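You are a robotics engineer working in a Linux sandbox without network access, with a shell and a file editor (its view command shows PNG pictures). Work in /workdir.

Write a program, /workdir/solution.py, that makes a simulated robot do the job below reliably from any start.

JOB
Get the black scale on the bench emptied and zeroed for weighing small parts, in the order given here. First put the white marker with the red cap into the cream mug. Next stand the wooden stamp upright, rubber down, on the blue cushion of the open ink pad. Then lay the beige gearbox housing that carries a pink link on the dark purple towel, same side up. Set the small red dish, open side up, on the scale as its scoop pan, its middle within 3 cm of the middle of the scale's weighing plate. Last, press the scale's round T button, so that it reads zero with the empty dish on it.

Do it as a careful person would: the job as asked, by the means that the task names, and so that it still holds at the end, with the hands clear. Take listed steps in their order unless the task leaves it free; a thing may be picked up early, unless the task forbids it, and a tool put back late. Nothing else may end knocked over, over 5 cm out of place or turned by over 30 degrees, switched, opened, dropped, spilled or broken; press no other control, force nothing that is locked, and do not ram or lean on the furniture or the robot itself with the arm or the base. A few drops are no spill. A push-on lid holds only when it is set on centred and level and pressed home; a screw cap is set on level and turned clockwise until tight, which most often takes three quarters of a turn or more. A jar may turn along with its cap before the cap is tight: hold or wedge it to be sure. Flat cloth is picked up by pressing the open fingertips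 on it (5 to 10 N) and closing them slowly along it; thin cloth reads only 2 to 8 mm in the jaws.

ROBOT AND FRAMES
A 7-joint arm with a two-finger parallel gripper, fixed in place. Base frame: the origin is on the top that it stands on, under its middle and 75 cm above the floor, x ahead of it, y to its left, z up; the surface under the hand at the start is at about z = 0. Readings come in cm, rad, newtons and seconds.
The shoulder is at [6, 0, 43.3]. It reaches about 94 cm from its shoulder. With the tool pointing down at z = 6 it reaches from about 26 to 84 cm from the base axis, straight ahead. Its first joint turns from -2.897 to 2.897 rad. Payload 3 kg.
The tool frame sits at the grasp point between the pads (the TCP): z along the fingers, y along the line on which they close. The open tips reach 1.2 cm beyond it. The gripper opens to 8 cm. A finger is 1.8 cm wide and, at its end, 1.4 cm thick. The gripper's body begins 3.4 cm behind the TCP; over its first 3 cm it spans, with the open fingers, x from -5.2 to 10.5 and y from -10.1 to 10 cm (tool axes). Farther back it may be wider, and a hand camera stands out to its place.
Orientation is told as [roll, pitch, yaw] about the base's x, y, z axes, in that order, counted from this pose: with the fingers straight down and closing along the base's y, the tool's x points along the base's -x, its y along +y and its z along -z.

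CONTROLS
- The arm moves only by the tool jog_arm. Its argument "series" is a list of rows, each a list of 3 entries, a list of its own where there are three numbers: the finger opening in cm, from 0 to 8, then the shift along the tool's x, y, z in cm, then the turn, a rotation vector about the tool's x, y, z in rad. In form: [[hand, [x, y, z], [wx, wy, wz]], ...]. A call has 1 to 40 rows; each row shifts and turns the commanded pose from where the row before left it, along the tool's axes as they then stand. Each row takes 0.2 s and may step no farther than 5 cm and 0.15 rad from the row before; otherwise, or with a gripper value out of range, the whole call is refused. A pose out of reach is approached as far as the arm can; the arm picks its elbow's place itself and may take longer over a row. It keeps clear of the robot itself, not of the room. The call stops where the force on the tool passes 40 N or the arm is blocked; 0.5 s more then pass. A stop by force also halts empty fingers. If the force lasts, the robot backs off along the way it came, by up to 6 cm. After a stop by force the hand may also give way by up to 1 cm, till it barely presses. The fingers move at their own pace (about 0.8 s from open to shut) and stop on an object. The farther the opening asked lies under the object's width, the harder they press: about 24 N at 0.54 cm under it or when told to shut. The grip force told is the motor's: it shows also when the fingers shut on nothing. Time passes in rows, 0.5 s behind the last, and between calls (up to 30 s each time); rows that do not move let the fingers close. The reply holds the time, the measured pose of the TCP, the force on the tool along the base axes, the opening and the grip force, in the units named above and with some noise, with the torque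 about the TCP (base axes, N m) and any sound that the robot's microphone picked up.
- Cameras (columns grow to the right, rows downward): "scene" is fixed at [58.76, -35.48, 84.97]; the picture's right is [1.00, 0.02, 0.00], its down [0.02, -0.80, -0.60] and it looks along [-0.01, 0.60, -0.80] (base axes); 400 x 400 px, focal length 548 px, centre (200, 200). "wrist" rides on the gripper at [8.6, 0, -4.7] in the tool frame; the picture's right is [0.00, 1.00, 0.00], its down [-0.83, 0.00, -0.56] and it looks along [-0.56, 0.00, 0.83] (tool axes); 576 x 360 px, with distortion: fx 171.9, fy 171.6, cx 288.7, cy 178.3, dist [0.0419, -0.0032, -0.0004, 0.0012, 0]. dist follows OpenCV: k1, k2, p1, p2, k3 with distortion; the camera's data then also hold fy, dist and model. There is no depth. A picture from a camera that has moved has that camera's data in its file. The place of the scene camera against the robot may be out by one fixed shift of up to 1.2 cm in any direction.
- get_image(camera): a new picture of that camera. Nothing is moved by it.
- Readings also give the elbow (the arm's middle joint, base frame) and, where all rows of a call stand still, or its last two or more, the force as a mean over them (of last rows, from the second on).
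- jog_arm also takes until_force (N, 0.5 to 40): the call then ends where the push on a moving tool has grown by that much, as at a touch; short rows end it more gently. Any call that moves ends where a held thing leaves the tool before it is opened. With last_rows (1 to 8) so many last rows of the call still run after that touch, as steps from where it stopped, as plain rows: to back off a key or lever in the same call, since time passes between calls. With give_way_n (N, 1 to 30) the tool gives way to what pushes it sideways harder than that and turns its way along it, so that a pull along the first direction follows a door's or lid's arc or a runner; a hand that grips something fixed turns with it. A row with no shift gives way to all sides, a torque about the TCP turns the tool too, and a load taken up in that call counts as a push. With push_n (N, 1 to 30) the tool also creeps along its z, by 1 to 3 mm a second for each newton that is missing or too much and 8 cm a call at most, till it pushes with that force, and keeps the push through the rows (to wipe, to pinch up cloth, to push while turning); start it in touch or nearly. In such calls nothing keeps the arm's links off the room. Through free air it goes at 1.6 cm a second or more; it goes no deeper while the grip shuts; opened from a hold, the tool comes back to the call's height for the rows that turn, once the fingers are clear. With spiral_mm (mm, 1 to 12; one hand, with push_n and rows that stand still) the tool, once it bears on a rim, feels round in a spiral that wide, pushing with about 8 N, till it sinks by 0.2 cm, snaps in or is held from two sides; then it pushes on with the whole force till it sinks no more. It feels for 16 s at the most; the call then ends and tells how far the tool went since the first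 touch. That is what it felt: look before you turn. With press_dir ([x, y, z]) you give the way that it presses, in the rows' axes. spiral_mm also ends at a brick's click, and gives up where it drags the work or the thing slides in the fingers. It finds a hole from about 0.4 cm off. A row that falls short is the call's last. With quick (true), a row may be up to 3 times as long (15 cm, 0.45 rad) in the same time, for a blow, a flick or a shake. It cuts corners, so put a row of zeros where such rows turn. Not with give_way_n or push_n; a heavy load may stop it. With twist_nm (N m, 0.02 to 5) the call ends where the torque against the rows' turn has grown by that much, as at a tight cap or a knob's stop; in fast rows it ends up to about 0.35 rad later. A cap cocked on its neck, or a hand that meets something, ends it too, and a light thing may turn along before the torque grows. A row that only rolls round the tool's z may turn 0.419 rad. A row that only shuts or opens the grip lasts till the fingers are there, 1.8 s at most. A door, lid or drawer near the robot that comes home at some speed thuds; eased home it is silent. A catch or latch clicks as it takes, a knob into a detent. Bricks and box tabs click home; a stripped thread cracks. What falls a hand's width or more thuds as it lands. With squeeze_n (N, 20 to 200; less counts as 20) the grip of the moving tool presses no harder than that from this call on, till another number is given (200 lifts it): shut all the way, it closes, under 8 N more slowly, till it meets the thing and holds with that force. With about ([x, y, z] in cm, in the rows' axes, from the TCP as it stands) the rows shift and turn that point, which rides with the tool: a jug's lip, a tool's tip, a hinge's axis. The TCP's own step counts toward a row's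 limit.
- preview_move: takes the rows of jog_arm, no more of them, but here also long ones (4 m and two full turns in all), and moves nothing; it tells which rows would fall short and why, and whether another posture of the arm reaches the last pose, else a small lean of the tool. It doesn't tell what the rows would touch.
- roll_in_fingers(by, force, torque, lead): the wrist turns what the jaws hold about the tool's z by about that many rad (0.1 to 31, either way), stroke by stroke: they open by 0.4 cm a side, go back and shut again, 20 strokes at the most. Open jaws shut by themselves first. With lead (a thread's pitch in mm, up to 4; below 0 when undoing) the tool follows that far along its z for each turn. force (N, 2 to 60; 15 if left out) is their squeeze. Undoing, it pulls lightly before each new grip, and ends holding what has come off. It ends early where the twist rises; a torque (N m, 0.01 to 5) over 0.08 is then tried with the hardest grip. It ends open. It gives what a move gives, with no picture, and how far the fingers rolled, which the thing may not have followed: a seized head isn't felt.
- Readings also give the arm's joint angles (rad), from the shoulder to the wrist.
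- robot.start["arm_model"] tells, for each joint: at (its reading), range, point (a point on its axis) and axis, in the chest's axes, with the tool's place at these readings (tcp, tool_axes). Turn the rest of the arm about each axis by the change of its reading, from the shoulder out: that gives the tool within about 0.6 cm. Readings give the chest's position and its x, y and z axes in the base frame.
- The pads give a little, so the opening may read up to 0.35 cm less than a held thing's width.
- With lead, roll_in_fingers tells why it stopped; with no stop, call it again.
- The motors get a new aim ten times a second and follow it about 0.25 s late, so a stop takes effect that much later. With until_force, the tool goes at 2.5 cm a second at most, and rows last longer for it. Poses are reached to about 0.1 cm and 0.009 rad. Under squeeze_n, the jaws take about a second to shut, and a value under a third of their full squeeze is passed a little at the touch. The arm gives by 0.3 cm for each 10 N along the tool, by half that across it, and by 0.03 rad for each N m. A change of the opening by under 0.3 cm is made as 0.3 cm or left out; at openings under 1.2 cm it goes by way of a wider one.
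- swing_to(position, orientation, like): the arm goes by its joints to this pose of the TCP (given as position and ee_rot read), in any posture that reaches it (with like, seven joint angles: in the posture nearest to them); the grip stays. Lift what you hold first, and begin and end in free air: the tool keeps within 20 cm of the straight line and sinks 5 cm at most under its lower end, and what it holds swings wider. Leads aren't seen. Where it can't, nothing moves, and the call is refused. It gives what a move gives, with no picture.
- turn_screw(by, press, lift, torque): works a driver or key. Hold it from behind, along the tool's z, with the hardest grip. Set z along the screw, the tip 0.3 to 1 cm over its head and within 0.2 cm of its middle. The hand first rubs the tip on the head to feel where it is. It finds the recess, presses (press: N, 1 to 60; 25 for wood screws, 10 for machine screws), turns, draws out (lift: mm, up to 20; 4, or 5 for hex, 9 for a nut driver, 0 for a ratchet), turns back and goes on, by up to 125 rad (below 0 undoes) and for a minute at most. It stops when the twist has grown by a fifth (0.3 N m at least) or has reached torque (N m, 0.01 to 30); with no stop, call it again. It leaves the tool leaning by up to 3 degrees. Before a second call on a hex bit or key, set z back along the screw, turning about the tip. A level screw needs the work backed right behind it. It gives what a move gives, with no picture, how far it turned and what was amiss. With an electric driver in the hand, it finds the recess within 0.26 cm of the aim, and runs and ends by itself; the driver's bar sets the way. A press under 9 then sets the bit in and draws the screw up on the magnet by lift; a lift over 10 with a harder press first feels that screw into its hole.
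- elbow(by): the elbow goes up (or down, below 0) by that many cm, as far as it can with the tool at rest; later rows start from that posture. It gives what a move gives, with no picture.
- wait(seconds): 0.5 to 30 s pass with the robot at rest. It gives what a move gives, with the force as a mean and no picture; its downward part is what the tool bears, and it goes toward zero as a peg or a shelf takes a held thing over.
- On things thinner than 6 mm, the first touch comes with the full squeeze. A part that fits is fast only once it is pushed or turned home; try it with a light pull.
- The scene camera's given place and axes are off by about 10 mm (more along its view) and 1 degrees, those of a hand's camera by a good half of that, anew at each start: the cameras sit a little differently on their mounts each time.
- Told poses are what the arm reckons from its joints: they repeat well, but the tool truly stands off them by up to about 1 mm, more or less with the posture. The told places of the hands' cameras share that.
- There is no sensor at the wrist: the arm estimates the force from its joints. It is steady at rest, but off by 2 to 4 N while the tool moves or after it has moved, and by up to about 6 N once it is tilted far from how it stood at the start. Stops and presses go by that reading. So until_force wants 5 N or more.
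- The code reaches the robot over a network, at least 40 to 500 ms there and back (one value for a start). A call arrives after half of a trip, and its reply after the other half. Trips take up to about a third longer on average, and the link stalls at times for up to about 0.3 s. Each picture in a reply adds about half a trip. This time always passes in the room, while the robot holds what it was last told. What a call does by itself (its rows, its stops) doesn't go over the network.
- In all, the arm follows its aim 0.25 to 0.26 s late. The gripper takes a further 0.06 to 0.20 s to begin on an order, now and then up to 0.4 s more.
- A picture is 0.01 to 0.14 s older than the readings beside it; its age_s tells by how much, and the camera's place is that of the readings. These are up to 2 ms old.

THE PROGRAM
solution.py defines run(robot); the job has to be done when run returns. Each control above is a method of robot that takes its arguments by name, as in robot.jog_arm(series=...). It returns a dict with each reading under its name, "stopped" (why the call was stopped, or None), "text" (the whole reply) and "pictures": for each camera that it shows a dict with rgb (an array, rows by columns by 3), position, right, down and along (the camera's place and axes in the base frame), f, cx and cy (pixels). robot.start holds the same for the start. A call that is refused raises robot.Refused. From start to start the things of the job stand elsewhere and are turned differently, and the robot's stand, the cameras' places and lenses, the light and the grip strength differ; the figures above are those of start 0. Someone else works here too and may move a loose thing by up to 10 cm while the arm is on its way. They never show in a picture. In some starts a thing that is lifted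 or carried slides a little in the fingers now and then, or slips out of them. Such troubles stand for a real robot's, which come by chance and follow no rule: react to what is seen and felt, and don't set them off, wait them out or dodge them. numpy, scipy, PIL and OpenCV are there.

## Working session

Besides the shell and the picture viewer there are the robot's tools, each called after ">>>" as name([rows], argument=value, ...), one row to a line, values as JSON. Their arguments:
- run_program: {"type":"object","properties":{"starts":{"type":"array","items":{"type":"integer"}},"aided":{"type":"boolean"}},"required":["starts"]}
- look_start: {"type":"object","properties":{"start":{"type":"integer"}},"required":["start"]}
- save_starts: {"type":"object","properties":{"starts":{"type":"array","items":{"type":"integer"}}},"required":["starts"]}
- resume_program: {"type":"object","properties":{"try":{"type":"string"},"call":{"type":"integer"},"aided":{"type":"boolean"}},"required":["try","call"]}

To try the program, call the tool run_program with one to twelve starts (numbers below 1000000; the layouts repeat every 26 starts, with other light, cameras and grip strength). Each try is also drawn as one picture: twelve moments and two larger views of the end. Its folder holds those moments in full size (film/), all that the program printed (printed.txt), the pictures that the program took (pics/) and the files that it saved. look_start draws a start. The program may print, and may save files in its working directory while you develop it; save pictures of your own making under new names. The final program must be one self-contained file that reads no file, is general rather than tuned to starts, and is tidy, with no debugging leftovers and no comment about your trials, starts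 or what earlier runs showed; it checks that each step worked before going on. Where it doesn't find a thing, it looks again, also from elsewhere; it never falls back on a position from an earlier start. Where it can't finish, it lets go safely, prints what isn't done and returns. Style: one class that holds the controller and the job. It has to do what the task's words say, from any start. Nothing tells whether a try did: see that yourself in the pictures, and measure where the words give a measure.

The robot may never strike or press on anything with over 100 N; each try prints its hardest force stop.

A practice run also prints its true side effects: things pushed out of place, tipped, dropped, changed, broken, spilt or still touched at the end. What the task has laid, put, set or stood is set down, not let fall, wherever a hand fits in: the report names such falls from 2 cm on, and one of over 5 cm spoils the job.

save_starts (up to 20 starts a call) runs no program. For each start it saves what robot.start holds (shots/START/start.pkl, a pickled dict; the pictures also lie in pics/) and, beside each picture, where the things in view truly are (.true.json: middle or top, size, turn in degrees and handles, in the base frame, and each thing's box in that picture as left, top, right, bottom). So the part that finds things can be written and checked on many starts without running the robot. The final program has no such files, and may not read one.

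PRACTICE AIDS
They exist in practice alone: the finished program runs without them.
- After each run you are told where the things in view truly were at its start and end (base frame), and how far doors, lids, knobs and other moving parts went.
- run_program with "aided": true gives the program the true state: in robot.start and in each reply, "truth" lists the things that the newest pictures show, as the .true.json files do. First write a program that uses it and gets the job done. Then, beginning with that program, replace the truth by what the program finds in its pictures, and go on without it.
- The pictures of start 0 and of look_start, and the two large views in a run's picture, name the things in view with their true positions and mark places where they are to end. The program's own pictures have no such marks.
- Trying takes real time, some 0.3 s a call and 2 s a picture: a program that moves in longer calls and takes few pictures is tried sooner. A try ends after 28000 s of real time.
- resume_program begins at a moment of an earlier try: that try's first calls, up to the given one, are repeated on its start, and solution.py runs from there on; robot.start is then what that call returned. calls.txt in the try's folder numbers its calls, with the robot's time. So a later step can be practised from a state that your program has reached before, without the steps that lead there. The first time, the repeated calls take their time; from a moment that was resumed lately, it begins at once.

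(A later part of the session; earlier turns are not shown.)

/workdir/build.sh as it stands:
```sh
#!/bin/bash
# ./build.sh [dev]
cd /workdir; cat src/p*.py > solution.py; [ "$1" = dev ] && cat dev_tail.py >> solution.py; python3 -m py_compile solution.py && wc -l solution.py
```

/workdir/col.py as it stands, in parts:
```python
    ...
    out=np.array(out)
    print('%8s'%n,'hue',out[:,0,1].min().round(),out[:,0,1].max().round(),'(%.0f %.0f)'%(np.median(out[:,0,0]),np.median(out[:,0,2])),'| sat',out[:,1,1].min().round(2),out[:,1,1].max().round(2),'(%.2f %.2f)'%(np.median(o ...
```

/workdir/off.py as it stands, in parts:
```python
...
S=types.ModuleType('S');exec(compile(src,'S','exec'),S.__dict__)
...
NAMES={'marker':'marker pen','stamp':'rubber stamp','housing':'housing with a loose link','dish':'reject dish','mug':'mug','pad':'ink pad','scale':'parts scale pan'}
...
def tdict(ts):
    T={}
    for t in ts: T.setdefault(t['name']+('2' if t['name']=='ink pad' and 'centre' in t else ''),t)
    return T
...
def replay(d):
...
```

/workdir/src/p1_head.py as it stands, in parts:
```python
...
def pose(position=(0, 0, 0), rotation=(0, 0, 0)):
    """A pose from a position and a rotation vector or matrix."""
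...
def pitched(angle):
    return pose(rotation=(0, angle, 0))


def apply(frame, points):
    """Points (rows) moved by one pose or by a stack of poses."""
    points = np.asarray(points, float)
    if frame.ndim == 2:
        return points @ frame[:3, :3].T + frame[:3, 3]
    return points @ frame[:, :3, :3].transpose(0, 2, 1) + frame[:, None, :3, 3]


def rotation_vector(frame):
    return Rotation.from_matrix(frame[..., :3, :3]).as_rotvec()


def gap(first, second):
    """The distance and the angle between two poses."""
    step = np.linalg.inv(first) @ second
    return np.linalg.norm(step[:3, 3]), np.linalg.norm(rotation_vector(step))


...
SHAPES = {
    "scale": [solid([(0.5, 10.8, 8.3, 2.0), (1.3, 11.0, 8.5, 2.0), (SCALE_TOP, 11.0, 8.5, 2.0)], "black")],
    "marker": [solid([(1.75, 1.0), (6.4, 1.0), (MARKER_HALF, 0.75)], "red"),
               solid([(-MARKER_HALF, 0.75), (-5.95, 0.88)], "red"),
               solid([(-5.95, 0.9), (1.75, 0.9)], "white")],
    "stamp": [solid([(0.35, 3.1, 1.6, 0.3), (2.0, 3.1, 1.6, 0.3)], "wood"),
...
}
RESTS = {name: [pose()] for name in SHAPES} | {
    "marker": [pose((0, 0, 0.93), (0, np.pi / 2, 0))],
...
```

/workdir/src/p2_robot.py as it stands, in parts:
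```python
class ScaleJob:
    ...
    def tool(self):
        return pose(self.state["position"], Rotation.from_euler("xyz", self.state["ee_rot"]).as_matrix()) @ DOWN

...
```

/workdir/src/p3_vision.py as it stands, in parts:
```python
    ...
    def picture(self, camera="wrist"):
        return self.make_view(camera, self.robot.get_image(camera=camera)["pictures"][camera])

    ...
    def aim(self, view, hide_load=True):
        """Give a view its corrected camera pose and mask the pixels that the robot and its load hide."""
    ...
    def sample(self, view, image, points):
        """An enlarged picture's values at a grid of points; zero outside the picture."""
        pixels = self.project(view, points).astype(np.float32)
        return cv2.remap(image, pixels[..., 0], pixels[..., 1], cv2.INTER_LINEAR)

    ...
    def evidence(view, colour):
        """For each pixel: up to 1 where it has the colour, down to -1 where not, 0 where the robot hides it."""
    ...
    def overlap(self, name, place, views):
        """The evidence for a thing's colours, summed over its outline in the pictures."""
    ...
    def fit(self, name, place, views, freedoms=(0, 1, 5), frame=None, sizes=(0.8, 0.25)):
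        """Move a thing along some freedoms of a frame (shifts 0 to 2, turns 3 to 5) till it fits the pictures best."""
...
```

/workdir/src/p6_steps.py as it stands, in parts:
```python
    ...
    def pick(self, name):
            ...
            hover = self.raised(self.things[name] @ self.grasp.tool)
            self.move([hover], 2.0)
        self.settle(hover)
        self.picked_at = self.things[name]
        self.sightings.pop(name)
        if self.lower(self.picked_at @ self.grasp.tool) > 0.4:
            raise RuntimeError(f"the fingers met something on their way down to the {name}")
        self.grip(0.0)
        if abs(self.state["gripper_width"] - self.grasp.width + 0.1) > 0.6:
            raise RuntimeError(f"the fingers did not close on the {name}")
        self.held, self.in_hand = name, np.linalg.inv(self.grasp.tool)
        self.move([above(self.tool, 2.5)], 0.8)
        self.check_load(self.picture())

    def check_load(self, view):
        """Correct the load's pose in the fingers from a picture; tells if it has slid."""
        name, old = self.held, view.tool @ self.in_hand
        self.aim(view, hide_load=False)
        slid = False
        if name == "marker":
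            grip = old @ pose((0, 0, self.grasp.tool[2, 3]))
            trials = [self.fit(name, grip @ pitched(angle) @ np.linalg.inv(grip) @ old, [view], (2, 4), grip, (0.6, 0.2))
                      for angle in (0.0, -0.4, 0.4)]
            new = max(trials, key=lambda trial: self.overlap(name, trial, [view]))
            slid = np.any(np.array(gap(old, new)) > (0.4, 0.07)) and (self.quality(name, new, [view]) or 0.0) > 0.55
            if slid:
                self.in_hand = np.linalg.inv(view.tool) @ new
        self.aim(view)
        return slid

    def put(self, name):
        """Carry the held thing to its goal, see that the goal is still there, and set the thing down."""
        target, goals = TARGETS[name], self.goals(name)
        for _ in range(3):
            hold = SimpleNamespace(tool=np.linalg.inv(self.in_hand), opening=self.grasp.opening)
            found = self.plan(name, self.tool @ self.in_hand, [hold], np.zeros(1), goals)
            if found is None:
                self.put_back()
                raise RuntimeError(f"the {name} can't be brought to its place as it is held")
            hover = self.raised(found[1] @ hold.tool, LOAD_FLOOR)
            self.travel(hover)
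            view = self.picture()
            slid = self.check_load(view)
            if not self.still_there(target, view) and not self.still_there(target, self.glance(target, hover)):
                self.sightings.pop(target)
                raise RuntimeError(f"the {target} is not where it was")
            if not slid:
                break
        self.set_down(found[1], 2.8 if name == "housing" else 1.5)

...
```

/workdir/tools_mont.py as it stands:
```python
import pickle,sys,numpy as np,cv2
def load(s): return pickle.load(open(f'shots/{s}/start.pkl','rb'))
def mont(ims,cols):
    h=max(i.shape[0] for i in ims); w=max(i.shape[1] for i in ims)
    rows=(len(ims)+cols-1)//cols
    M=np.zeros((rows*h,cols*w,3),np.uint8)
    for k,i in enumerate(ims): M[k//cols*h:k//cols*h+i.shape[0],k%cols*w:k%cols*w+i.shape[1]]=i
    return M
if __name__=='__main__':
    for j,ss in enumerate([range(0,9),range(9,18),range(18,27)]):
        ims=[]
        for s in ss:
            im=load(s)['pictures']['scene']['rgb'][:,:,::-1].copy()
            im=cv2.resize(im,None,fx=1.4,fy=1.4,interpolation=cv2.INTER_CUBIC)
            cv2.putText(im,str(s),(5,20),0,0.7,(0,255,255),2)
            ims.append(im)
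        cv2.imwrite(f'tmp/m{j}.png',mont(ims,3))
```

View /workdir/tmp/a.png

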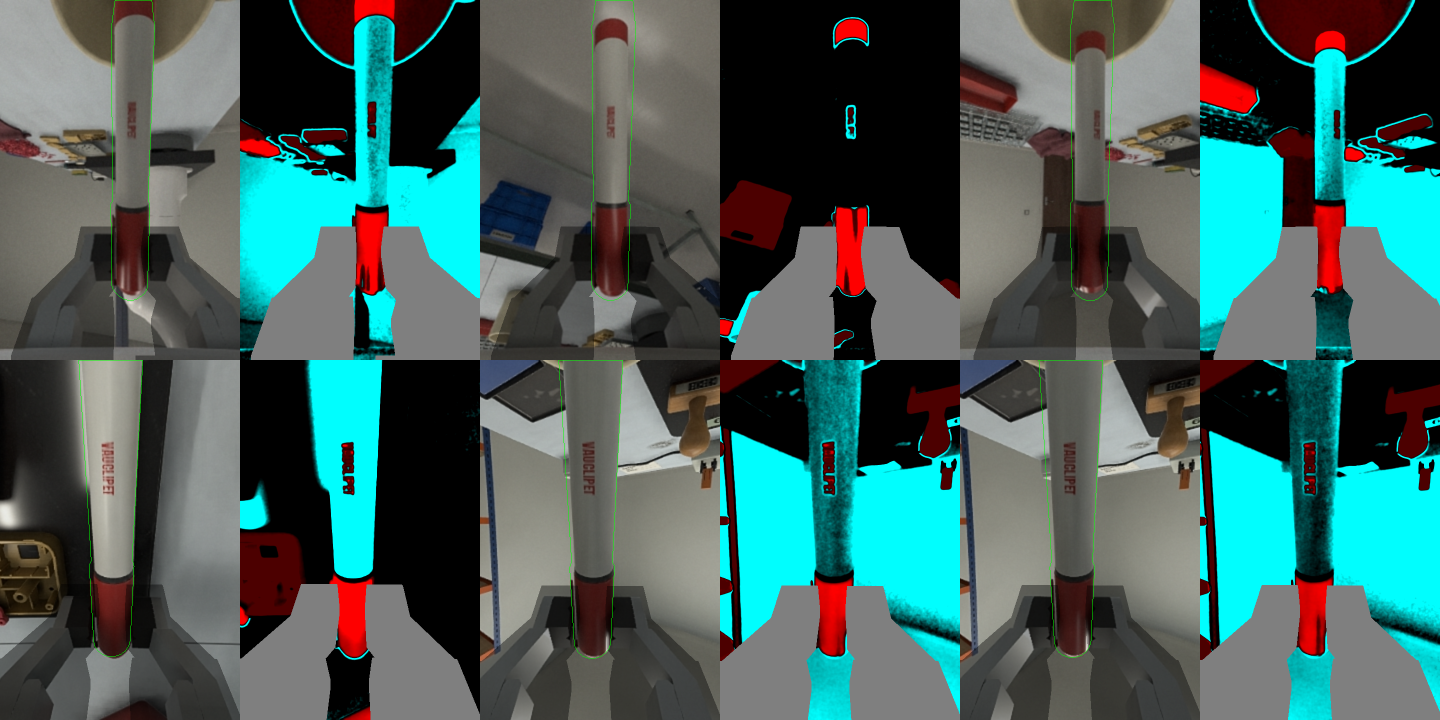

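```bash
cd /workdir; python3 - <<'E'
def sub(f,a,b,n=1):
    s=open(f).read(); assert a in s,(f,a); open(f,'w').write(s.replace(a,b,n))
sub('src/p1_head.py','''RESTS = {name''','''SHAPES["marker ends"] = SHAPES["marker"][:2]
RESTS = {name''')
f='src/p6_steps.py'
s=open(f).read()
a=s.index('        name, old = self.held, view.tool @ self.in_hand'); b=s.index('        self.aim(view)\n        return slid')
s=s[:a]+'''        name, old = self.held, view.tool @ self.in_hand
        self.aim(view, hide_load=False)
        slid = False
        if name == "marker":
            name, grip = "marker ends", old @ pose((0, 0, self.in_hand[:3, 2] @ -self.in_hand[:3, 3]))
            trials = [self.fit(name, grip @ pitched(angle) @ np.linalg.inv(grip) @ old, [view], (2, 4), grip, (0.6, 0.2))
                      for angle in (0.0, -0.2, 0.2, -0.45, 0.45)]
            new = max(trials, key=lambda trial: self.overlap(name, trial, [view]))
            slid = 0.05 < gap(old, new)[1] < 0.8 or 0.3 < gap(old, new)[0] < 3.0
            slid = slid and self.overlap(name, new, [view]) > 1.05 * abs(self.overlap(name, old, [view]))
            if slid:
                self.in_hand = np.linalg.inv(view.tool) @ new
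'''+s[b:]
open(f,'w').write(s)
E
cat > inhand2.py <<'E'
from off import *
for d in sys.argv[1:]:
  o,J,view,truth=replay(d)
  for k,l in enumerate(o['log']):
    n=l['J']['held']
    if n and l['truth'] and l['cam']=='wrist':
        T=tdict(l['truth'])
        if NAMES[n] not in T: continue
        v=view(k);t=T[NAMES[n]];J.in_hand=np.linalg.inv(J.grasp.tool);b=J.tool@J.in_hand
        mid={'marker':(0,0,0),'stamp':(0,0,3.9),'housing':(0,0.22,1.1),'dish':(0,0,1.3)}[n]
        E=lambda b:((np.array(t['centre'])-S.apply(b,mid))@J.tool[:3,:3])
        A=lambda p:np.degrees(S.rotation_vector(np.linalg.inv(J.tool)@p@np.linalg.inv(b)@J.tool)[1])
        s=J.check_load(v);p=J.tool@J.in_hand
        ti=lambda p:np.degrees(np.arcsin(abs(p[2,2])) if n=='marker' else np.arccos(p[2,2]))
        print('%2d %-7s g%d w%.2f nom %s'%(k,n,J.grasp.index,l['read']['gripper_width'],E(b)),'SLID %s a%.0f'%(E(p),A(p)) if s else '','tilt',t.get('tilt'),'%.0f %.0f'%(ti(b),ti(p)))
E
python3 inhand2.py runs/007_start0 runs/008_start1 | awk 'NR%2==0' | head -44
```

```text
16 marker  g54 w1.92 nom [0.03 0.   0.03] SLID [0.31 0.   1.56] a16 tilt 72 73 56
19 marker  g54 w1.92 nom [-0.15 -0.11  0.31] SLID [-0.21 -0.11  2.46] a26 tilt 26 23 3
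21 marker  g54 w1.92 nom [-0.27 -0.05  0.61] SLID [-0.33 -0.05  2.62] a24 tilt 30 23 1
23 marker  g54 w1.92 nom [-0.3  -0.08  0.67] SLID [-0.35 -0.08  2.63] a23 tilt 30 23 0
25 marker  g54 w1.92 nom [-0.25 -0.04  0.64] SLID [-0.41 -0.04  2.47] a22 tilt 30 23 1
27 marker  g54 w1.92 nom [-0.26 -0.05  0.64] SLID [-0.38 -0.05  2.65] a24 tilt 30 23 2
29 marker  g54 w1.92 nom [-0.23 -0.1   0.64] SLID [-0.28 -0.1   2.63] a24 tilt 24 17 7
31 marker  g54 w1.92 nom [-0.2  -0.07  0.6 ] SLID [-0.28 -0.07  2.63] a24 tilt 30 23 2
33 marker  g54 w1.92 nom [-0.26 -0.05  0.63] SLID [-0.38 -0.05  2.86] a27 tilt 80 73 46
36 marker  g54 w1.92 nom [-0.25 -0.02  0.62] SLID [-0.33 -0.02  2.28] a20 tilt 30 23 3
38 marker  g54 w1.92 nom [-0.29 -0.11  0.61] SLID [-0.39 -0.11  2.69] a25 tilt 30 23 2
40 marker  g54 w1.89 nom [-0.43 -0.07  0.83] SLID [-0.51 -0.07  2.66] a22 tilt 34 23 1
42 marker  g54 w1.76 nom [-0.49 -0.07  0.91] SLID [-0.67 -0.07  2.96] a25 tilt 42 23 2
44 marker  g54 w1.76 nom [-0.42 -0.09  0.98] SLID [-0.67 -0.09  3.02] a25 tilt 41 23 3
46 marker  g54 w1.76 nom [-0.38 -0.05  0.91] SLID [-0.53 -0.05  2.97] a25 tilt 41 23 2
48 marker  g54 w1.73 nom [-0.45 -0.05  0.97] SLID [-0.66 -0.05  3.26] a29 tilt 83 73 44
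51 marker  g54 w1.69 nom [-0.47 -0.13  1.03] SLID [-0.75 -0.13  2.86] a23 tilt 46 23 0
53 marker  g54 w1.69 nom [-0.54 -0.15  0.97] SLID [-0.78 -0.15  3.17] a27 tilt 46 23 5
55 marker  g54 w1.69 nom [-0.46 -0.13  1.03] SLID [-0.68 -0.13  3.1 ] a26 tilt 46 23 3
57 marker  g54 w1.68 nom [-0.69 -0.19  1.29] SLID [-1.02 -0.19  3.26] a25 tilt 49 23 2
59 marker  g54 w1.68 nom [-0.59 -0.09  1.27] SLID [-0.89 -0.09  3.35] a26 tilt 49 23 3
67 marker  g55 w1.70 nom [ 0.16  0.01 -0.01] SLID [0.25 0.01 1.16] a13 tilt 54 0 13
77 marker  g39 w1.70 nom [ 0.12 -0.06  0.01] SLID [ 0.19 -0.06  2.28] a32 tilt 55 0 32
15 marker  g50 w1.91 nom [ 0.09 -0.1   0.04] SLID [ 1.   -0.1   2.14] a24 tilt 0 0 24
17 marker  g50 w1.91 nom [ 0.07 -0.09  0.01] SLID [ 0.98 -0.09  2.03] a23 tilt 12 12 11
19 marker  g50 w1.91 nom [ 0.08 -0.07  0.1 ] SLID [ 0.91 -0.07  2.3 ] a26 tilt 73 73 47
21 marker  g50 w1.91 nom [ 0.09 -0.05  0.08] SLID [ 0.93 -0.05  2.1 ] a23 tilt 12 11 12
23 marker  g50 w1.91 nom [ 0.08 -0.01  0.05] SLID [ 0.95 -0.01  2.1 ] a24 tilt 11 11 12
25 marker  g50 w1.91 nom [ 0.06 -0.06  0.12] SLID [ 0.9  -0.06  2.32] a26 tilt 73 73 47
27 marker  g50 w1.91 nom [0.05 0.02 0.11] SLID [0.82 0.02 2.11] a23 tilt 12 11 12
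29 marker  g50 w1.91 nom [0.03 0.03 0.08] SLID [0.87 0.03 2.16] a24 tilt 12 12 12
31 marker  g50 w1.91 nom [0.06 0.03 0.12] SLID [0.9  0.03 2.35] a26 tilt 73 73 47
33 marker  g50 w1.91 nom [0.04 0.   0.11] SLID [0.83 0.   2.15] a24 tilt 12 12 12
```

```bash
cd /workdir; cat > /tmp/t4.py <<'E'
import sys; sys.path.insert(0,'/workdir')
from off import *
def line_score(J,v,place):
    s=np.arange(-6.7,6.7,0.05); w=np.where((s>1.85)|(s<-5.95),1.0,-1.0)
    eye=S.apply(np.linalg.inv(place),v.pose[:3,3]); a=np.arctan2(eye[1],eye[0])+np.linspace(-0.8,0.8,5)
    pts=np.stack(np.broadcast_arrays(0.92*np.cos(a)[:,None],0.92*np.sin(a)[:,None],s),-1)
    e=J.sample(v,J.evidence(v,'red'),S.apply(place,pts))
    return 0.05*(np.median(e,0)>0.0)@w
for d in ('runs/007_start0','runs/008_start1','runs/008_start2'):
  o,J,view,truth=replay(d)
  for k,l in enumerate(o['log']):
    n=l['J']['held']
    if n=='marker' and l['truth'] and l['cam']=='wrist' and (k%4==0 or k>58 or d[-1]=='2'):
        T=tdict(l['truth'])
        if NAMES[n] not in T: continue
        v=view(k,hide=False);t=T[NAMES[n]];J.in_hand=np.linalg.inv(J.grasp.tool);b=J.tool@J.in_hand
        E=lambda b:((np.array(t['centre'])-b[:3,3])@J.tool[:3,:3])[[0,2]]
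        grip=b@S.pose((0,0,J.grasp.tool[2,3]))
        f=lambda a,sh=0:grip@S.pitched(a)@S.pose((0,0,sh))@np.linalg.inv(grip)@b
        A=np.arange(-0.7,0.7,0.015)
        a1=max(A,key=lambda a:J.overlap('marker ends',f(a),[v]))
        a2=max(A,key=lambda a:line_score(J,v,f(a))-0.3*abs(a))
        a3=max(((a,sh) for a in A for sh in np.arange(-1,1.01,0.2)),key=lambda p:line_score(J,v,f(*p))-0.3*abs(p[0])-0.5*p[1]**2)
        print(k,'g',J.grasp.index,E(b),'| %.0f'%np.degrees(a1),E(f(a1)),'| %.0f'%np.degrees(a2),E(f(a2)),'| %.0f %.1f'%(np.degrees(a3[0]),a3[1]),E(f(*a3)))
E
python3 /tmp/t4.py
```

```text
16 g 54 [0.03 0.03] | 40 [-0.14  3.16] | -1 [ 0.07 -0.07] | 39 -1.0 [-1.12  3.37]
20 g 54 [-0.28  0.61] | 31 [-0.59  3.07] | -8 [0.02 0.02] | -8 -0.0 [0.02 0.02]
24 g 54 [-0.23  0.67] | 32 [-0.54  3.2 ] | -8 [0.07 0.08] | -10 -0.2 [-0.02 -0.15]
28 g 54 [-0.21  0.68] | 30 [-0.53  3.07] | -8 [0.09 0.09] | -8 -0.0 [0.09 0.09]
32 g 54 [-0.19  0.66] | 31 [-0.51  3.12] | -8 [0.11 0.07] | -8 -0.0 [0.11 0.07]
36 g 54 [-0.25  0.62] | 29 [-0.59  2.87] | -8 [0.05 0.03] | -8 -0.0 [0.05 0.03]
40 g 54 [-0.43  0.83] | 31 [-0.74  3.29] | -13 [ 0.07 -0.05] | -13 -0.0 [ 0.07 -0.05]
44 g 54 [-0.42  0.98] | 27 [-0.77  3.09] | -12 [0.03 0.15] | -12 -0.0 [0.03 0.15]
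48 g 54 [-0.45  0.97] | 30 [-0.78  3.35] | -13 [0.04 0.08] | 37 -0.2 [-0.87  3.94]
52 g 54 [-0.47  1.04] | 29 [-0.81  3.29] | 36 [-0.72  3.84] | 36 -0.0 [-0.72  3.84]
56 g 54 [-0.6   1.32] | 23 [-0.96  3.16] | -15 [0.02 0.27] | -17 -0.2 [-0.05  0.04]
59 g 54 [-0.59  1.27] | 25 [-0.95  3.25] | -15 [0.03 0.22] | -17 -0.2 [-0.04 -0.01]
60 g 54 [-0.82  1.59] | 23 [-1.18  3.42] | -19 [-0.03  0.33] | -20 -0.2 [-0.08  0.09]
67 g 55 [ 0.16 -0.01] | 8 [-0.05  0.59] | -3 [ 0.26 -0.24] | -3 -0.2 [ 0.08 -0.33]
72 g 59 [0.15 0.07] | 39 [-0.64  3.03] | -1 [ 0.22 -0.03] | -1 -0.0 [ 0.22 -0.03]
77 g 39 [0.12 0.01] | 29 [-0.17  1.92] | -1 [ 0.15 -0.08] | -3 -0.2 [ 0.03 -0.27]
78 g 39 [0.27 0.5 ] | 23 [-0.03  2.06] | -3 [0.36 0.31] | -7 -0.4 [ 0.12 -0.09]
16 g 50 [0.08 0.13] | 40 [0.54 3.23] | 5 [0.02 0.56] | 30 -1.0 [-0.73  2.78]
20 g 50 [0.03 0.04] | 40 [0.49 3.14] | 39 [0.46 3.08] | 39 -0.0 [0.46 3.08]
24 g 50 [0.06 0.04] | 40 [0.52 3.14] | 39 [0.49 3.08] | 5 -0.2 [-0.21  0.46]
28 g 50 [0.05 0.13] | 40 [0.51 3.23] | 36 [0.38 2.99] | 10 -0.4 [-0.44  0.9 ]
32 g 50 [0.08 0.17] | 40 [0.54 3.27] | 40 [0.54 3.27] | 40 -0.0 [0.54 3.27]
17 g 59 [0.01 0.14] | 38 [-0.79  3.03] | 0 [-0.    0.16] | 0 -0.0 [-0.    0.16]
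18 g 59 [0.03 0.16] | 40 [-0.75  3.2 ] | 0 [0.02 0.18] | 0 -0.0 [0.02 0.18]
```

```bash
cd /workdir; python3 - <<'E'
s=open('/tmp/t4.py').read()
s=s.replace("s=np.arange(-6.7,6.7,0.05); w=np.where((s>1.85)|(s<-5.95),1.0,-1.0)","s=np.r_[np.arange(-6.6,-5.3,0.05),np.arange(0.85,2.85,0.05)]; w=np.where((s>1.85)|(s<-5.95),1.0,-1.0)")
s=s.replace("A=np.arange(-0.7,0.7,0.015)","A=np.arange(-0.48,0.49,0.015)").replace("a1=max(A,key=lambda a:J.overlap('marker ends',f(a),[v]))","a1=0").replace("0.3*abs","0.5*abs")
s=s.replace("(k%4==0 or k>58 or d[-1]=='2')","(k%4==0 or k>58 or d[-1]=='2' or k in (15,17,19,34))").replace("'| %.0f'%np.degrees(a1),E(f(a1)),","'%.2f %.2f'%(line_score(J,v,b),line_score(J,v,f(a2))),")
open('/tmp/t4.py','w').write(s)
E
python3 /tmp/t4.py
```

```text
15 g 54 [0.06 0.03] 1.25 1.40 | -1 [ 0.09 -0.03] | -1 -0.0 [ 0.09 -0.03]
16 g 54 [0.03 0.03] 1.25 1.40 | -2 [ 0.08 -0.1 ] | -1 0.2 [0.24 0.05]
17 g 54 [-0.02  0.19] 1.10 1.60 | -3 [ 0.07 -0.  ] | -3 -0.0 [ 0.07 -0.  ]
19 g 54 [-0.15  0.31] 0.65 1.60 | -4 [-0.   -0.01] | -4 -0.0 [-0.   -0.01]
20 g 54 [-0.28  0.61] 0.55 1.55 | -9 [ 0.04 -0.  ] | -9 -0.0 [ 0.04 -0.  ]
24 g 54 [-0.23  0.67] 0.55 1.60 | -9 [0.08 0.06] | -9 -0.0 [0.08 0.06]
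28 g 54 [-0.21  0.68] 0.55 1.55 | -9 [0.11 0.07] | -9 -0.0 [0.11 0.07]
32 g 54 [-0.19  0.66] 0.60 1.60 | -9 [0.12 0.05] | -9 -0.0 [0.12 0.05]
34 g 54 [-0.25  0.63] 0.55 1.55 | -9 [0.06 0.01] | -7 0.2 [0.17 0.23]
36 g 54 [-0.25  0.62] 0.60 1.60 | -9 [0.06 0.01] | -9 -0.0 [0.06 0.01]
40 g 54 [-0.43  0.83] 0.85 1.55 | -12 [ 0.04 -0.01] | -12 -0.0 [ 0.04 -0.01]
44 g 54 [-0.42  0.98] 0.70 1.65 | -11 [0.   0.19] | -11 -0.0 [0.   0.19]
48 g 54 [-0.45  0.97] 0.75 1.60 | -12 [0.01 0.12] | -12 -0.0 [0.01 0.12]
52 g 54 [-0.47  1.04] 0.75 1.60 | -13 [0.04 0.14] | -13 -0.0 [0.04 0.14]
56 g 54 [-0.6   1.32] 0.65 1.65 | -15 [0.03 0.25] | -15 -0.0 [0.03 0.25]
59 g 54 [-0.59  1.27] 0.65 1.70 | -15 [0.04 0.21] | -15 -0.0 [0.04 0.21]
60 g 54 [-0.82  1.59] 0.60 1.60 | -19 [-0.01  0.31] | -19 -0.0 [-0.01  0.31]
67 g 55 [ 0.16 -0.01] 1.30 1.55 | -2 [ 0.22 -0.14] | -2 -0.0 [ 0.22 -0.14]
72 g 59 [0.15 0.07] 1.45 1.65 | -1 [0.19 0.01] | -1 -0.0 [0.19 0.01]
77 g 39 [0.12 0.01] 1.45 1.70 | -1 [ 0.14 -0.04] | -1 -0.0 [ 0.14 -0.04]
78 g 39 [0.27 0.5 ] 0.70 1.30 | -3 [0.35 0.34] | -7 -0.4 [ 0.14 -0.11]
15 g 50 [0.09 0.04] 0.75 1.00 | 5 [0.03 0.45] | 1 0.2 [0.28 0.14]
16 g 50 [0.08 0.13] 0.75 1.00 | 4 [0.03 0.47] | 1 0.2 [0.27 0.23]
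17 g 50 [0.07 0.01] 0.75 1.00 | 4 [0.01 0.35] | 1 0.2 [0.25 0.12]
19 g 50 [0.08 0.1 ] 0.80 1.00 | 3 [0.04 0.37] | 0 0.2 [0.28 0.14]
20 g 50 [0.03 0.04] 0.80 1.00 | 3 [-0.01  0.31] | 0 0.2 [0.23 0.08]
24 g 50 [0.06 0.04] 0.85 1.00 | 3 [0.01 0.32] | -1 0.2 [0.27 0.02]
28 g 50 [0.05 0.13] 0.80 1.00 | 3 [-0.    0.41] | 0 0.2 [0.24 0.17]
32 g 50 [0.08 0.17] 0.85 1.00 | 3 [0.04 0.44] | -1 0.2 [0.29 0.15]
34 g 50 [0.01 0.15] 0.80 1.00 | 4 [-0.04  0.49] | 0 0.2 [0.21 0.19]
17 g 59 [0.01 0.14] 1.60 1.60 | 0 [0.01 0.14] | 0 -0.0 [0.01 0.14]
18 g 59 [0.03 0.16] 1.50 1.50 | 0 [0.03 0.16] | 3 0.2 [0.09 0.44]
```

```bash
cd /workdir; python3 - <<'E'
def sub(f,a,b,n=1):
    s=open(f).read(); assert a in s,(f,a); open(f,'w').write(s.replace(a,b,n))
sub('src/p1_head.py','''SHAPES["marker ends"] = SHAPES["marker"][:2]
''','')
f='src/p6_steps.py'
s=open(f).read()
a=s.index('    def check_load'); b=s.index('    def put(self')
s=s[:a]+'''    def border_match(self, view, place):
        """How well the inner borders of the marker's two red ends, at a pose, match a picture."""
        along = np.r_[np.arange(-6.6, -5.3, 0.05), np.arange(0.95, 2.95, 0.05)]
        eye = apply(np.linalg.inv(place), view.pose[:3, 3])
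        around = np.arctan2(eye[1], eye[0]) + np.linspace(-0.8, 0.8, 5)[:, None]
        points = np.stack(np.broadcast_arrays(0.92 * np.cos(around), 0.92 * np.sin(around), along), -1)
        red = np.median(self.sample(view, self.evidence(view, "red"), apply(place, points)), 0) > 0
        return 0.05 * red @ np.where((along < -5.95) | (along > 1.95), 1, -1)

    def check_load(self, view):
        """Correct the load's pose in the fingers from a picture; tells if it has slid."""
        name, old = self.held, view.tool @ self.in_hand
        self.aim(view, hide_load=False)
        new = old
        if name == "marker":
            grip = pose((0, 0, self.grasp.tool[2, 3]))
            trials = [old @ grip @ pitched(angle) @ np.linalg.inv(grip) for angle in np.arange(-0.48, 0.49, 0.015)]
            new = max(trials, key=lambda trial: self.border_match(view, trial) - 0.5 * gap(old, trial)[1])
        slid = np.any(np.array(gap(old, new)) > (0.4, 0.055))
        if slid:
            self.in_hand = np.linalg.inv(view.tool) @ new
        self.aim(view)
        return slid

'''+s[b:]
open(f,'w').write(s)
E
./build.sh dev
```

```text
1140 solution.py
```

>>> run_program(starts=[0,1,3,4,5,6,7,8,9,10], aided=true)

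```text
start 0: the program ran to its end; ended at 266 s after 135 calls; force stops 0; side effects: none; picture: runs/009_start0/film.png
truly, at the start (base frame, cm): marker pen middle [77.0, 16.2, 2.7], turned 180.0 degrees; mug middle [53.1, 0.7, 4.8], turned -102.0 degrees; rubber stamp middle [80.7, 23.7, 5.7], turned 62.0 degrees; ink pad top [78.0, 6.7, 1.4], turned -156.0 degrees; housing with a loose link middle [72.8, 25.4, 2.9], turned 180.0 degrees; microfibre towel middle [30.1, 49.8, 0.9], its own corners [[31.9, 53.3, 0.3], [18.1, 62.7, 0.1], [17.9, 37.5, 0.4], [41.1, 37.3, 0.8]], 73% lying open; reject dish middle [57.0, 27.8, 1.3], turned -8.0 degrees; parts scale pan top [77.0, 22.7, 1.8], turned 180.0 degrees; parts scale tare button middle [71.5, 33.1, 1.9], slid to -0.0 (shut 0.0, open 0.2)
truly, at the end (base frame, cm): marker pen middle [52.1, 2.9, 7.2], turned 165.0 degrees; mug middle [53.1, 0.7, 4.8], turned -102.0 degrees; rubber stamp middle [78.1, 6.7, 5.3], turned 22.0 degrees; ink pad top [78.0, 6.7, 1.4], turned -156.0 degrees; housing with a loose link middle [27.1, 47.7, 1.7], turned -149.0 degrees; microfibre towel middle [33.1, 49.0, 1.1], its own corners [[34.6, 52.1, 1.5], [24.0, 64.0, 0.8], [19.2, 39.3, 1.0], [42.1, 35.8, 0.8]], 68% lying open; reject dish middle [76.6, 22.7, 3.1], turned -1.0 degrees; parts scale pan top [77.0, 22.7, 1.8], turned 180.0 degrees; parts scale tare button middle [71.5, 33.1, 1.9], slid to -0.0 (shut 0.0, open 0.2); contact arm middle [80.0, 45.5, 7.6], turned to 100.0 degrees (shut -4.0, open 100.0); parts scale middle [77.0, 24.5, 0.9], turned 180.0 degrees; count key middle [69.4, 41.8, 1.8], slid to -0.0 (shut 0.0, open 0.2); piece counter middle [68.5, 40.0, 0.9], turned 180.0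 degrees; zero key middle [67.0, 41.8, 1.8], slid to -0.0 (shut 0.0, open 0.2); motor tester middle [77.0, 50.0, 3.1], turned 180.0 degrees; toy motor middle [59.4, 37.6, 2.2], turned -179.0 degrees
truly, parts that move: parts scale tare button slides from 0 (shut) to 2 (open) mm: -0 at the start, -0 to 1.6 on the way, -0 at the end; contact arm turns from -4 (shut) to 100 (open) degrees: 100 at the start, 100 to 100 on the way, 100 at the end; count key slides from 0 (shut) to 2 (open) mm: -0 at the start, -0 to -0 on the way, -0 at the end; zero key slides from 0 (shut) to 2 (open) mm: -0 at the start, -0 to -0 on the way, -0 at the end
Done: the scale is emptied and reads zero with the dish on it.

start 1: the simulator could not run this start; take another

start 3: the simulator could not run this start; take another

start 4: the program ran to its end; ended at 313 s after 147 calls; force stops 0; side effects: none; picture: runs/009_start4/film.png
truly, at the start (base frame, cm): marker pen middle [68.9, 16.0, 2.7], turned 12.0 degrees; mug middle [33.3, 3.1, 4.8], turned 35.0 degrees; rubber stamp middle [71.2, 22.8, 5.7], turned -88.0 degrees; ink pad top [89.4, 4.0, 1.4], turned -47.0 degrees; housing with a loose link middle [63.2, 29.0, 3.1], turned 17.0 degrees; microfibre towel middle [20.1, 49.8, 0.9], its own corners [[21.9, 53.3, 0.3], [8.1, 62.7, 0.1], [7.9, 37.5, 0.4], [31.1, 37.3, 0.8]], 73% lying open; reject dish middle [37.3, 17.6, 1.3], turned 66.0 degrees; parts scale pan top [67.0, 22.7, 1.8], turned 180.0 degrees; crank link middle [64.1, 30.9, 3.7], turned 16.0 degrees; toy motor middle [49.4, 37.6, 2.2], turned -179.0 degrees; parts scale middle [67.0, 24.5, 0.9], turned 180.0 degrees; toy motor middle [46.9, 37.6, 2.2], turned -178.0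 degrees; toy motor middle [44.4, 37.5, 2.2], turned -179.0 degrees; toy motor middle [41.9, 37.4, 2.2], turned -178.0 degrees; toy motor middle [49.3, 41.9, 2.2], turned -179.0 degrees; toy motor middle [46.8, 41.9, 2.2], turned -178.0 degrees
truly, at the end (base frame, cm): rubber stamp middle [89.4, 4.0, 5.3], turned -47.0 degrees; ink pad top [89.4, 4.0, 1.4], turned -47.0 degrees; housing with a loose link middle [18.1, 48.8, 1.6], turned 30.0 degrees; microfibre towel middle [21.2, 50.3, 0.9], its own corners [[22.7, 54.0, 0.3], [8.0, 62.6, 0.1], [9.7, 37.5, 0.7], [30.9, 37.8, 0.5]], 72% lying open; reject dish middle [67.3, 22.6, 3.1], turned 0.0 degrees; parts scale pan top [67.0, 22.7, 1.8], turned 180.0 degrees; parts scale tare button middle [61.5, 33.1, 1.9], slid to -0.0 (shut 0.0, open 0.2); contact arm middle [70.0, 45.5, 7.6], turned to 100.0 degrees (shut -4.0, open 100.0); parts scale middle [67.0, 24.5, 0.9], turned 180.0 degrees; count key middle [59.4, 41.8, 1.8], slid to -0.0 (shut 0.0, open 0.2); piece counter middle [58.5, 40.0, 0.9], turned 180.0 degrees; zero key middle [57.0, 41.8, 1.8], slid to -0.0 (shut 0.0, open 0.2); motor tester middle [67.0, 50.0, 3.1], turned 180.0 degrees; toy motor middle [49.4, 37.6, 2.2], turned -179.0 degrees; test key middle [63.8, 52.8, 3.6], slid to -0.0 (shut 0.0, open 0.2); toy motor middle [49.3, 41.9, 2.2], turned -179.0 degrees
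truly, parts that move: count key slides from 0 (shut) to 2 (open) mm: -0 at the start, -0 to -0 on the way, -0 at the end; contact arm turns from -4 (shut) to 100 (open) degrees: 100 at the start, 100 to 100 on the way, 100 at the end; zero key slides from 0 (shut) to 2 (open) mm: -0 at the start, -0 to -0 on the way, -0 at the end; parts scale tare button slides from 0 (shut) to 2 (open) mm: -0 at the start, -0 to 1.6 on the way, -0 at the end; test key slides from 0 (shut) to 2 (open) mm: -0 at the start, -0 to -0 on the way, -0 at the end
Done: the scale is emptied and reads zero with the dish on it.

start 5: the simulator could not run this start; take another

start 6: the program ran to its end; ended at 296 s after 146 calls; force stops 0; side effects: none; picture: runs/009_start6/film.png
truly, at the start (base frame, cm): marker pen middle [70.1, 15.0, 2.7], turned -8.0 degrees; mug middle [55.1, -5.8, 4.8], turned 11.0 degrees; rubber stamp middle [77.0, 22.3, 5.7], turned -113.0 degrees; ink pad top [88.6, 3.6, 1.4], turned -37.0 degrees; housing with a loose link middle [67.8, 25.4, 2.9], turned 180.0 degrees; microfibre towel middle [25.1, 49.8, 0.9], its own corners [[26.9, 53.3, 0.3], [13.1, 62.7, 0.1], [12.9, 37.5, 0.4], [36.1, 37.3, 0.8]], 73% lying open; reject dish middle [35.3, 21.7, 1.3], turned -107.0 degrees; parts scale pan top [72.0, 22.7, 1.8], turned 180.0 degrees; parts scale tare button middle [66.5, 33.1, 1.9], slid to -0.0 (shut 0.0, open 0.2); toy motor middle [46.9, 37.4, 2.2], turned -178.0 degrees; toy motor middle [44.3, 41.7, 2.2], turned -180.0 degrees; toy motor middle [49.4, 37.5, 2.2], turned -179.0 degrees; toy motor middle [46.8, 41.7, 2.2], turned -178.0 degrees; toy motor middle [49.3, 41.8, 2.2], turned -179.0 degrees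; toy motor middle [51.9, 37.6, 2.2], turned -178.0 degrees; toy motor middle [41.7, 45.9, 2.2], turned -180.0 degrees
truly, at the end (base frame, cm): marker pen middle [51.8, -4.9, 7.3], turned -45.0 degrees; mug middle [55.1, -5.8, 4.8], turned 11.0 degrees; rubber stamp middle [88.6, 3.9, 5.3], turned 143.0 degrees; ink pad top [88.6, 3.6, 1.4], turned -37.0 degrees; housing with a loose link middle [22.9, 48.3, 1.6], turned -150.0 degrees; microfibre towel middle [29.2, 50.2, 1.3], its own corners [[30.9, 52.2, 3.1], [25.1, 65.7, -2.3], [14.0, 43.7, 1.1], [35.9, 36.1, 0.6]], 62% lying open; reject dish middle [71.9, 22.3, 3.1], turned -90.0 degrees; parts scale pan top [72.0, 22.7, 1.8], turned 180.0 degrees; parts scale tare button middle [66.5, 33.1, 1.9], slid to -0.0 (shut 0.0, open 0.2); contact arm middle [75.0, 45.5, 7.6], turned to 100.0 degrees (shut -4.0, open 100.0); parts scale middle [72.0, 24.5, 0.9], turned 180.0 degrees; count key middle [64.4, 41.8, 1.8], slid to -0.0 (shut 0.0, open 0.2); piece counter middle [63.5, 40.0, 0.9], turned 180.0 degrees; zero key middle [62.0, 41.8, 1.8], slid to -0.0 (shut 0.0, open 0.2); motor tester middle [72.0, 50.0, 3.1], turned 180.0 degrees; toy motor middle [54.4, 37.6, 2.2], turned -179.0 degrees
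truly, parts that move: parts scale tare button slides from 0 (shut) to 2 (open) mm: -0 at the start, -0 to 1.5 on the way, -0 at the end; contact arm turns from -4 (shut) to 100 (open) degrees: 100 at the start, 100 to 100 on the way, 100 at the end; count key slides from 0 (shut) to 2 (open) mm: -0 at the start, -0 to -0 on the way, -0 at the end; zero key slides from 0 (shut) to 2 (open) mm: -0 at the start, -0 to -0 on the way, -0 at the end
Done: the scale is emptied and reads zero with the dish on it.

start 7: the program ran to its end; ended at 318 s after 158 calls; force stops 0; side effects: none; picture: runs/009_start7/film.png
truly, at the start (base frame, cm): marker pen middle [67.0, 16.2, 2.7], turned 180.0 degrees; mug middle [67.6, -6.6, 4.8], turned -43.0 degrees; rubber stamp middle [72.5, 25.5, 5.7], turned 180.0 degrees; ink pad top [84.5, 10.3, 1.4], turned -75.0 degrees; housing with a loose link middle [63.6, 25.4, 2.9], turned -168.0 degrees; microfibre towel middle [20.1, 49.8, 0.9], its own corners [[21.9, 53.3, 0.3], [8.1, 62.7, 0.1], [7.9, 37.5, 0.4], [31.1, 37.3, 0.8]], 73% lying open; reject dish middle [35.9, 18.3, 1.3], turned -77.0 degrees; parts scale pan top [67.0, 22.7, 1.8], turned 180.0 degrees; parts scale tare button middle [61.5, 33.1, 1.9], slid to -0.0 (shut 0.0, open 0.2); toy motor middle [46.9, 37.6, 2.2], turned -178.0 degrees; toy motor middle [44.4, 37.5, 2.2], turned -179.0 degrees; toy motor middle [49.4, 37.6, 2.2], turned -179.0 degrees; toy motor middle [41.9, 37.4, 2.2], turned -178.0 degrees; toy motor middle [46.8, 41.9, 2.2], turned -178.0 degrees; toy motor middle [44.3, 41.8, 2.2], turned -179.0 degrees; toy motor middle [49.3, 41.9, 2.2], turned -179.0 degrees
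truly, at the end (base frame, cm): marker pen middle [64.7, -5.6, 7.2], turned -175.0 degrees; mug middle [67.6, -6.6, 4.8], turned -43.0 degrees; rubber stamp middle [84.5, 10.1, 5.3], turned 108.0 degrees; ink pad top [84.5, 10.3, 1.4], turned -75.0 degrees; housing with a loose link middle [17.6, 48.7, 1.6], turned -152.0 degrees; microfibre towel middle [20.9, 49.4, 0.9], its own corners [[22.6, 52.9, 0.3], [8.5, 62.5, 0.3], [8.2, 37.3, 0.8], [31.3, 36.9, 0.8]], 74% lying open; reject dish middle [67.0, 22.4, 3.1], turned -91.0 degrees; parts scale pan top [67.0, 22.7, 1.8], turned 180.0 degrees; parts scale tare button middle [61.5, 33.1, 1.9], slid to -0.0 (shut 0.0, open 0.2); contact arm middle [70.0, 45.5, 7.6], turned to 100.0 degrees (shut -4.0, open 100.0); count key middle [59.4, 41.8, 1.8], slid to -0.0 (shut 0.0, open 0.2); parts scale middle [67.0, 24.5, 0.9], turned 180.0 degrees; piece counter middle [58.5, 40.0, 0.9], turned 180.0 degrees; zero key middle [57.0, 41.8, 1.8], slid to -0.0 (shut 0.0, open 0.2); motor tester middle [67.0, 50.0, 3.1], turned 180.0 degrees; test key middle [63.8, 52.8, 3.6], slid to -0.0 (shut 0.0, open 0.2)
truly, parts that move: parts scale tare button slides from 0 (shut) to 2 (open) mm: -0 at the start, -0 to 2 on the way, -0 at the end; contact arm turns from -4 (shut) to 100 (open) degrees: 100 at the start, 100 to 100 on the way, 100 at the end; count key slides from 0 (shut) to 2 (open) mm: -0 at the start, -0 to -0 on the way, -0 at the end; zero key slides from 0 (shut) to 2 (open) mm: -0 at the start, -0 to -0 on the way, -0 at the end; test key slides from 0 (shut) to 2 (open) mm: -0 at the start, -0 to -0 on the way, -0 at the end
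Done: the scale is emptied and reads zero with the dish on it.

start 8: the simulator could not run this start; take another

start 9: the simulator could not run this start; take another

start 10: the program ran to its end; ended at 309 s after 149 calls; force stops 0; side effects: none; picture: runs/009_start10/film.png
truly, at the start (base frame, cm): marker pen middle [57.0, 16.2, 2.7], turned 180.0 degrees; mug middle [34.6, 3.4, 4.8], turned 58.0 degrees; rubber stamp middle [60.8, 27.2, 5.7], turned -87.0 degrees; ink pad top [73.0, 2.0, 1.4], turned -169.0 degrees; housing with a loose link middle [52.8, 25.4, 2.9], turned 180.0 degrees; microfibre towel middle [10.1, 49.8, 0.9], its own corners [[11.9, 53.3, 0.3], [-1.9, 62.7, 0.1], [-2.1, 37.5, 0.4], [21.1, 37.3, 0.8]], 73% lying open; reject dish middle [21.1, 26.6, 1.3], turned -179.0 degrees; parts scale pan top [57.0, 22.7, 1.8], turned 180.0 degrees; parts scale tare button middle [51.5, 33.1, 1.9], slid to -0.0 (shut 0.0, open 0.2); toy motor middle [29.3, 41.7, 2.2], turned -180.0 degrees; toy motor middle [26.7, 45.9, 2.2], turned -180.0 degrees; toy motor middle [29.2, 46.0, 2.2], turned -178.0 degrees; toy motor middle [31.8, 41.8, 2.2], turned -178.0 degrees; toy motor middle [31.7, 46.0, 2.2], turned -179.0 degrees; toy motor middle [31.9, 37.5, 2.2], turned -178.0 degrees; toy motor middle [34.3, 41.8, 2.2], turned -179.0 degrees
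truly, at the end (base frame, cm): marker pen middle [33.8, 3.4, 7.2], turned 84.0 degrees; mug middle [34.6, 3.4, 4.8], turned 58.0 degrees; rubber stamp middle [73.2, 1.7, 5.3], turned -163.0 degrees; ink pad top [73.0, 2.0, 1.4], turned -169.0 degrees; housing with a loose link middle [6.8, 48.0, 1.6], turned -147.0 degrees; microfibre towel middle [12.5, 50.4, 0.9], its own corners [[14.0, 53.7, 0.4], [2.2, 64.9, -0.4], [-1.2, 40.1, 1.1], [20.5, 36.8, 0.7]], 70% lying open; reject dish middle [56.8, 22.5, 3.1], turned -180.0 degrees; parts scale pan top [57.0, 22.7, 1.8], turned 180.0 degrees; parts scale tare button middle [51.5, 33.1, 1.9], slid to -0.0 (shut 0.0, open 0.2); contact arm middle [60.0, 45.5, 7.6], turned to 100.0 degrees (shut -4.0, open 100.0); parts scale middle [57.0, 24.5, 0.9], turned 180.0 degrees; count key middle [49.4, 41.8, 1.8], slid to -0.0 (shut 0.0, open 0.2); piece counter middle [48.5, 40.0, 0.9], turned 180.0 degrees; zero key middle [47.0, 41.8, 1.8], slid to -0.0 (shut 0.0, open 0.2); motor tester middle [57.0, 50.0, 3.1], turned 180.0 degrees; toy motor middle [39.4, 37.6, 2.2], turned -179.0 degrees
truly, parts that move: parts scale tare button slides from 0 (shut) to 2 (open) mm: -0 at the start, -0 to 1.5 on the way, -0 at the end; contact arm turns from -4 (shut) to 100 (open) degrees: 100 at the start, 100 to 100 on the way, 100 at the end; count key slides from 0 (shut) to 2 (open) mm: -0 at the start, -0 to -0 on the way, -0 at the end; zero key slides from 0 (shut) to 2 (open) mm: -0 at the start, -0 to -0 on the way, -0 at the end
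Done: the scale is emptied and reads zero with the dish on it.
```

```bash
cd /workdir; for s in 1 3 5 8 9; do echo "== $s"; ls runs/009_start$s | tr '\n' ' '; tail -n 3 runs/009_start$s/calls.txt 2>/dev/null | cut -c1-200; done; free -g; nproc; tail -qn1 runs/009_start*/trace.txt
```

```text
== 1
pics printed.txt solution.py == 3
pics printed.txt solution.py == 5
pics printed.txt solution.py == 8
pics printed.txt solution.py == 9
pics printed.txt solution.py                total        used        free      shared  buff/cache   available
Mem:               3           0           3           0           0           3
Swap:              0           0           0
2
cpu 79
cpu 78
cpu 73
cpu 68
cpu 80
```

View /workdir/runs/009_start6/film.png

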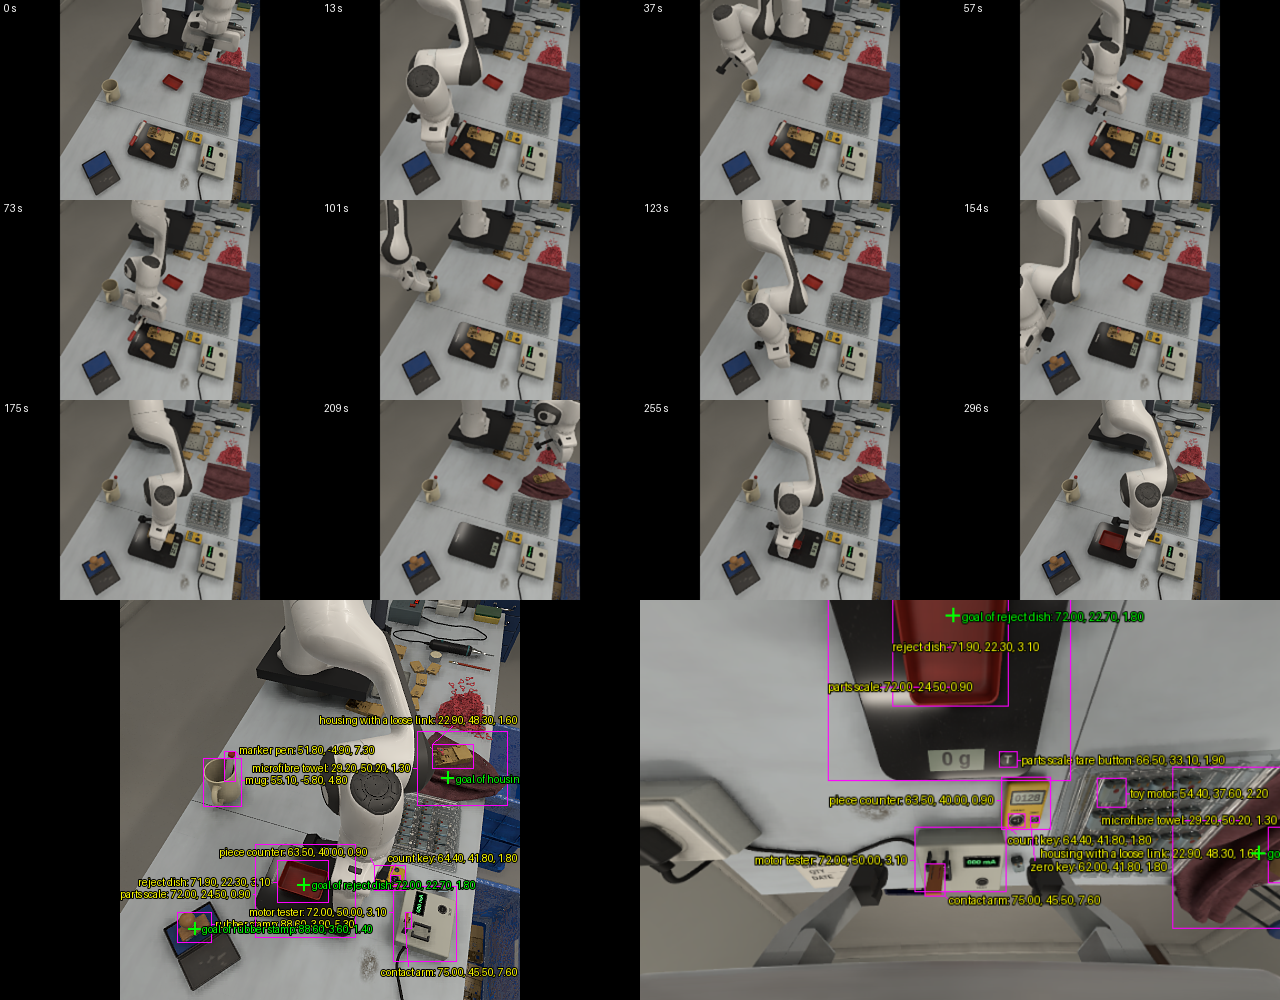

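```bash
cd /workdir; for s in 1 3 5 8 9; do echo "== $s: $(ls runs/009_start$s/pics | wc -l) $(ls runs/009_start$s/pics | tail -1) $(cat runs/009_start$s/printed.txt | head -3)"; ls -l --time-style=full-iso runs/009_start$s/pics | tail -1 | cut -c30-70; done; ls runs/008_start0/pics | wc -l; dmesg 2>/dev/null | tail -5; cat /sys/fs/cgroup/memory.events 2>/dev/null; cat /sys/fs/cgroup/memory.max /sys/fs/cgroup/memory.peak 2>/dev/null; ls -l --time-style=full-iso runs/009_start*/trace.txt | cut -c30-100
```

```text
== 1: 70 121_wrist.png 
46 1970-01-01 00:00:00.000000000 +0000 12
== 3: 70 122_wrist.png 
61 1970-01-01 00:00:00.000000000 +0000 12
== 5: 88 158_wrist.png Starting anew, since the marker can't be brought to its place as it is held.
Starting anew, since the marker slipped out of the fingers.
Starting anew, since the marker slipped out of the fingers.
89 1970-01-01 00:00:00.000000000 +0000 15
== 8: 92 143_wrist.png 
45 1970-01-01 00:00:00.000000000 +0000 14
== 9: 84 139_wrist.png Starting anew, since the housing or a thing beside it was moved.
Starting anew, since the housing or a thing beside it was moved.
19 1970-01-01 00:00:00.000000000 +0000 13
68
5 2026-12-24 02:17:50.624769358 +0000 runs/009_start0/trace.txt
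1 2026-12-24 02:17:31.522993456 +0000 runs/009_start10/trace.txt
2 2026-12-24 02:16:32.447493846 +0000 runs/009_start4/trace.txt
1 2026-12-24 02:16:29.456603163 +0000 runs/009_start6/trace.txt
9 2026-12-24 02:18:23.903439501 +0000 runs/009_start7/trace.txt
```

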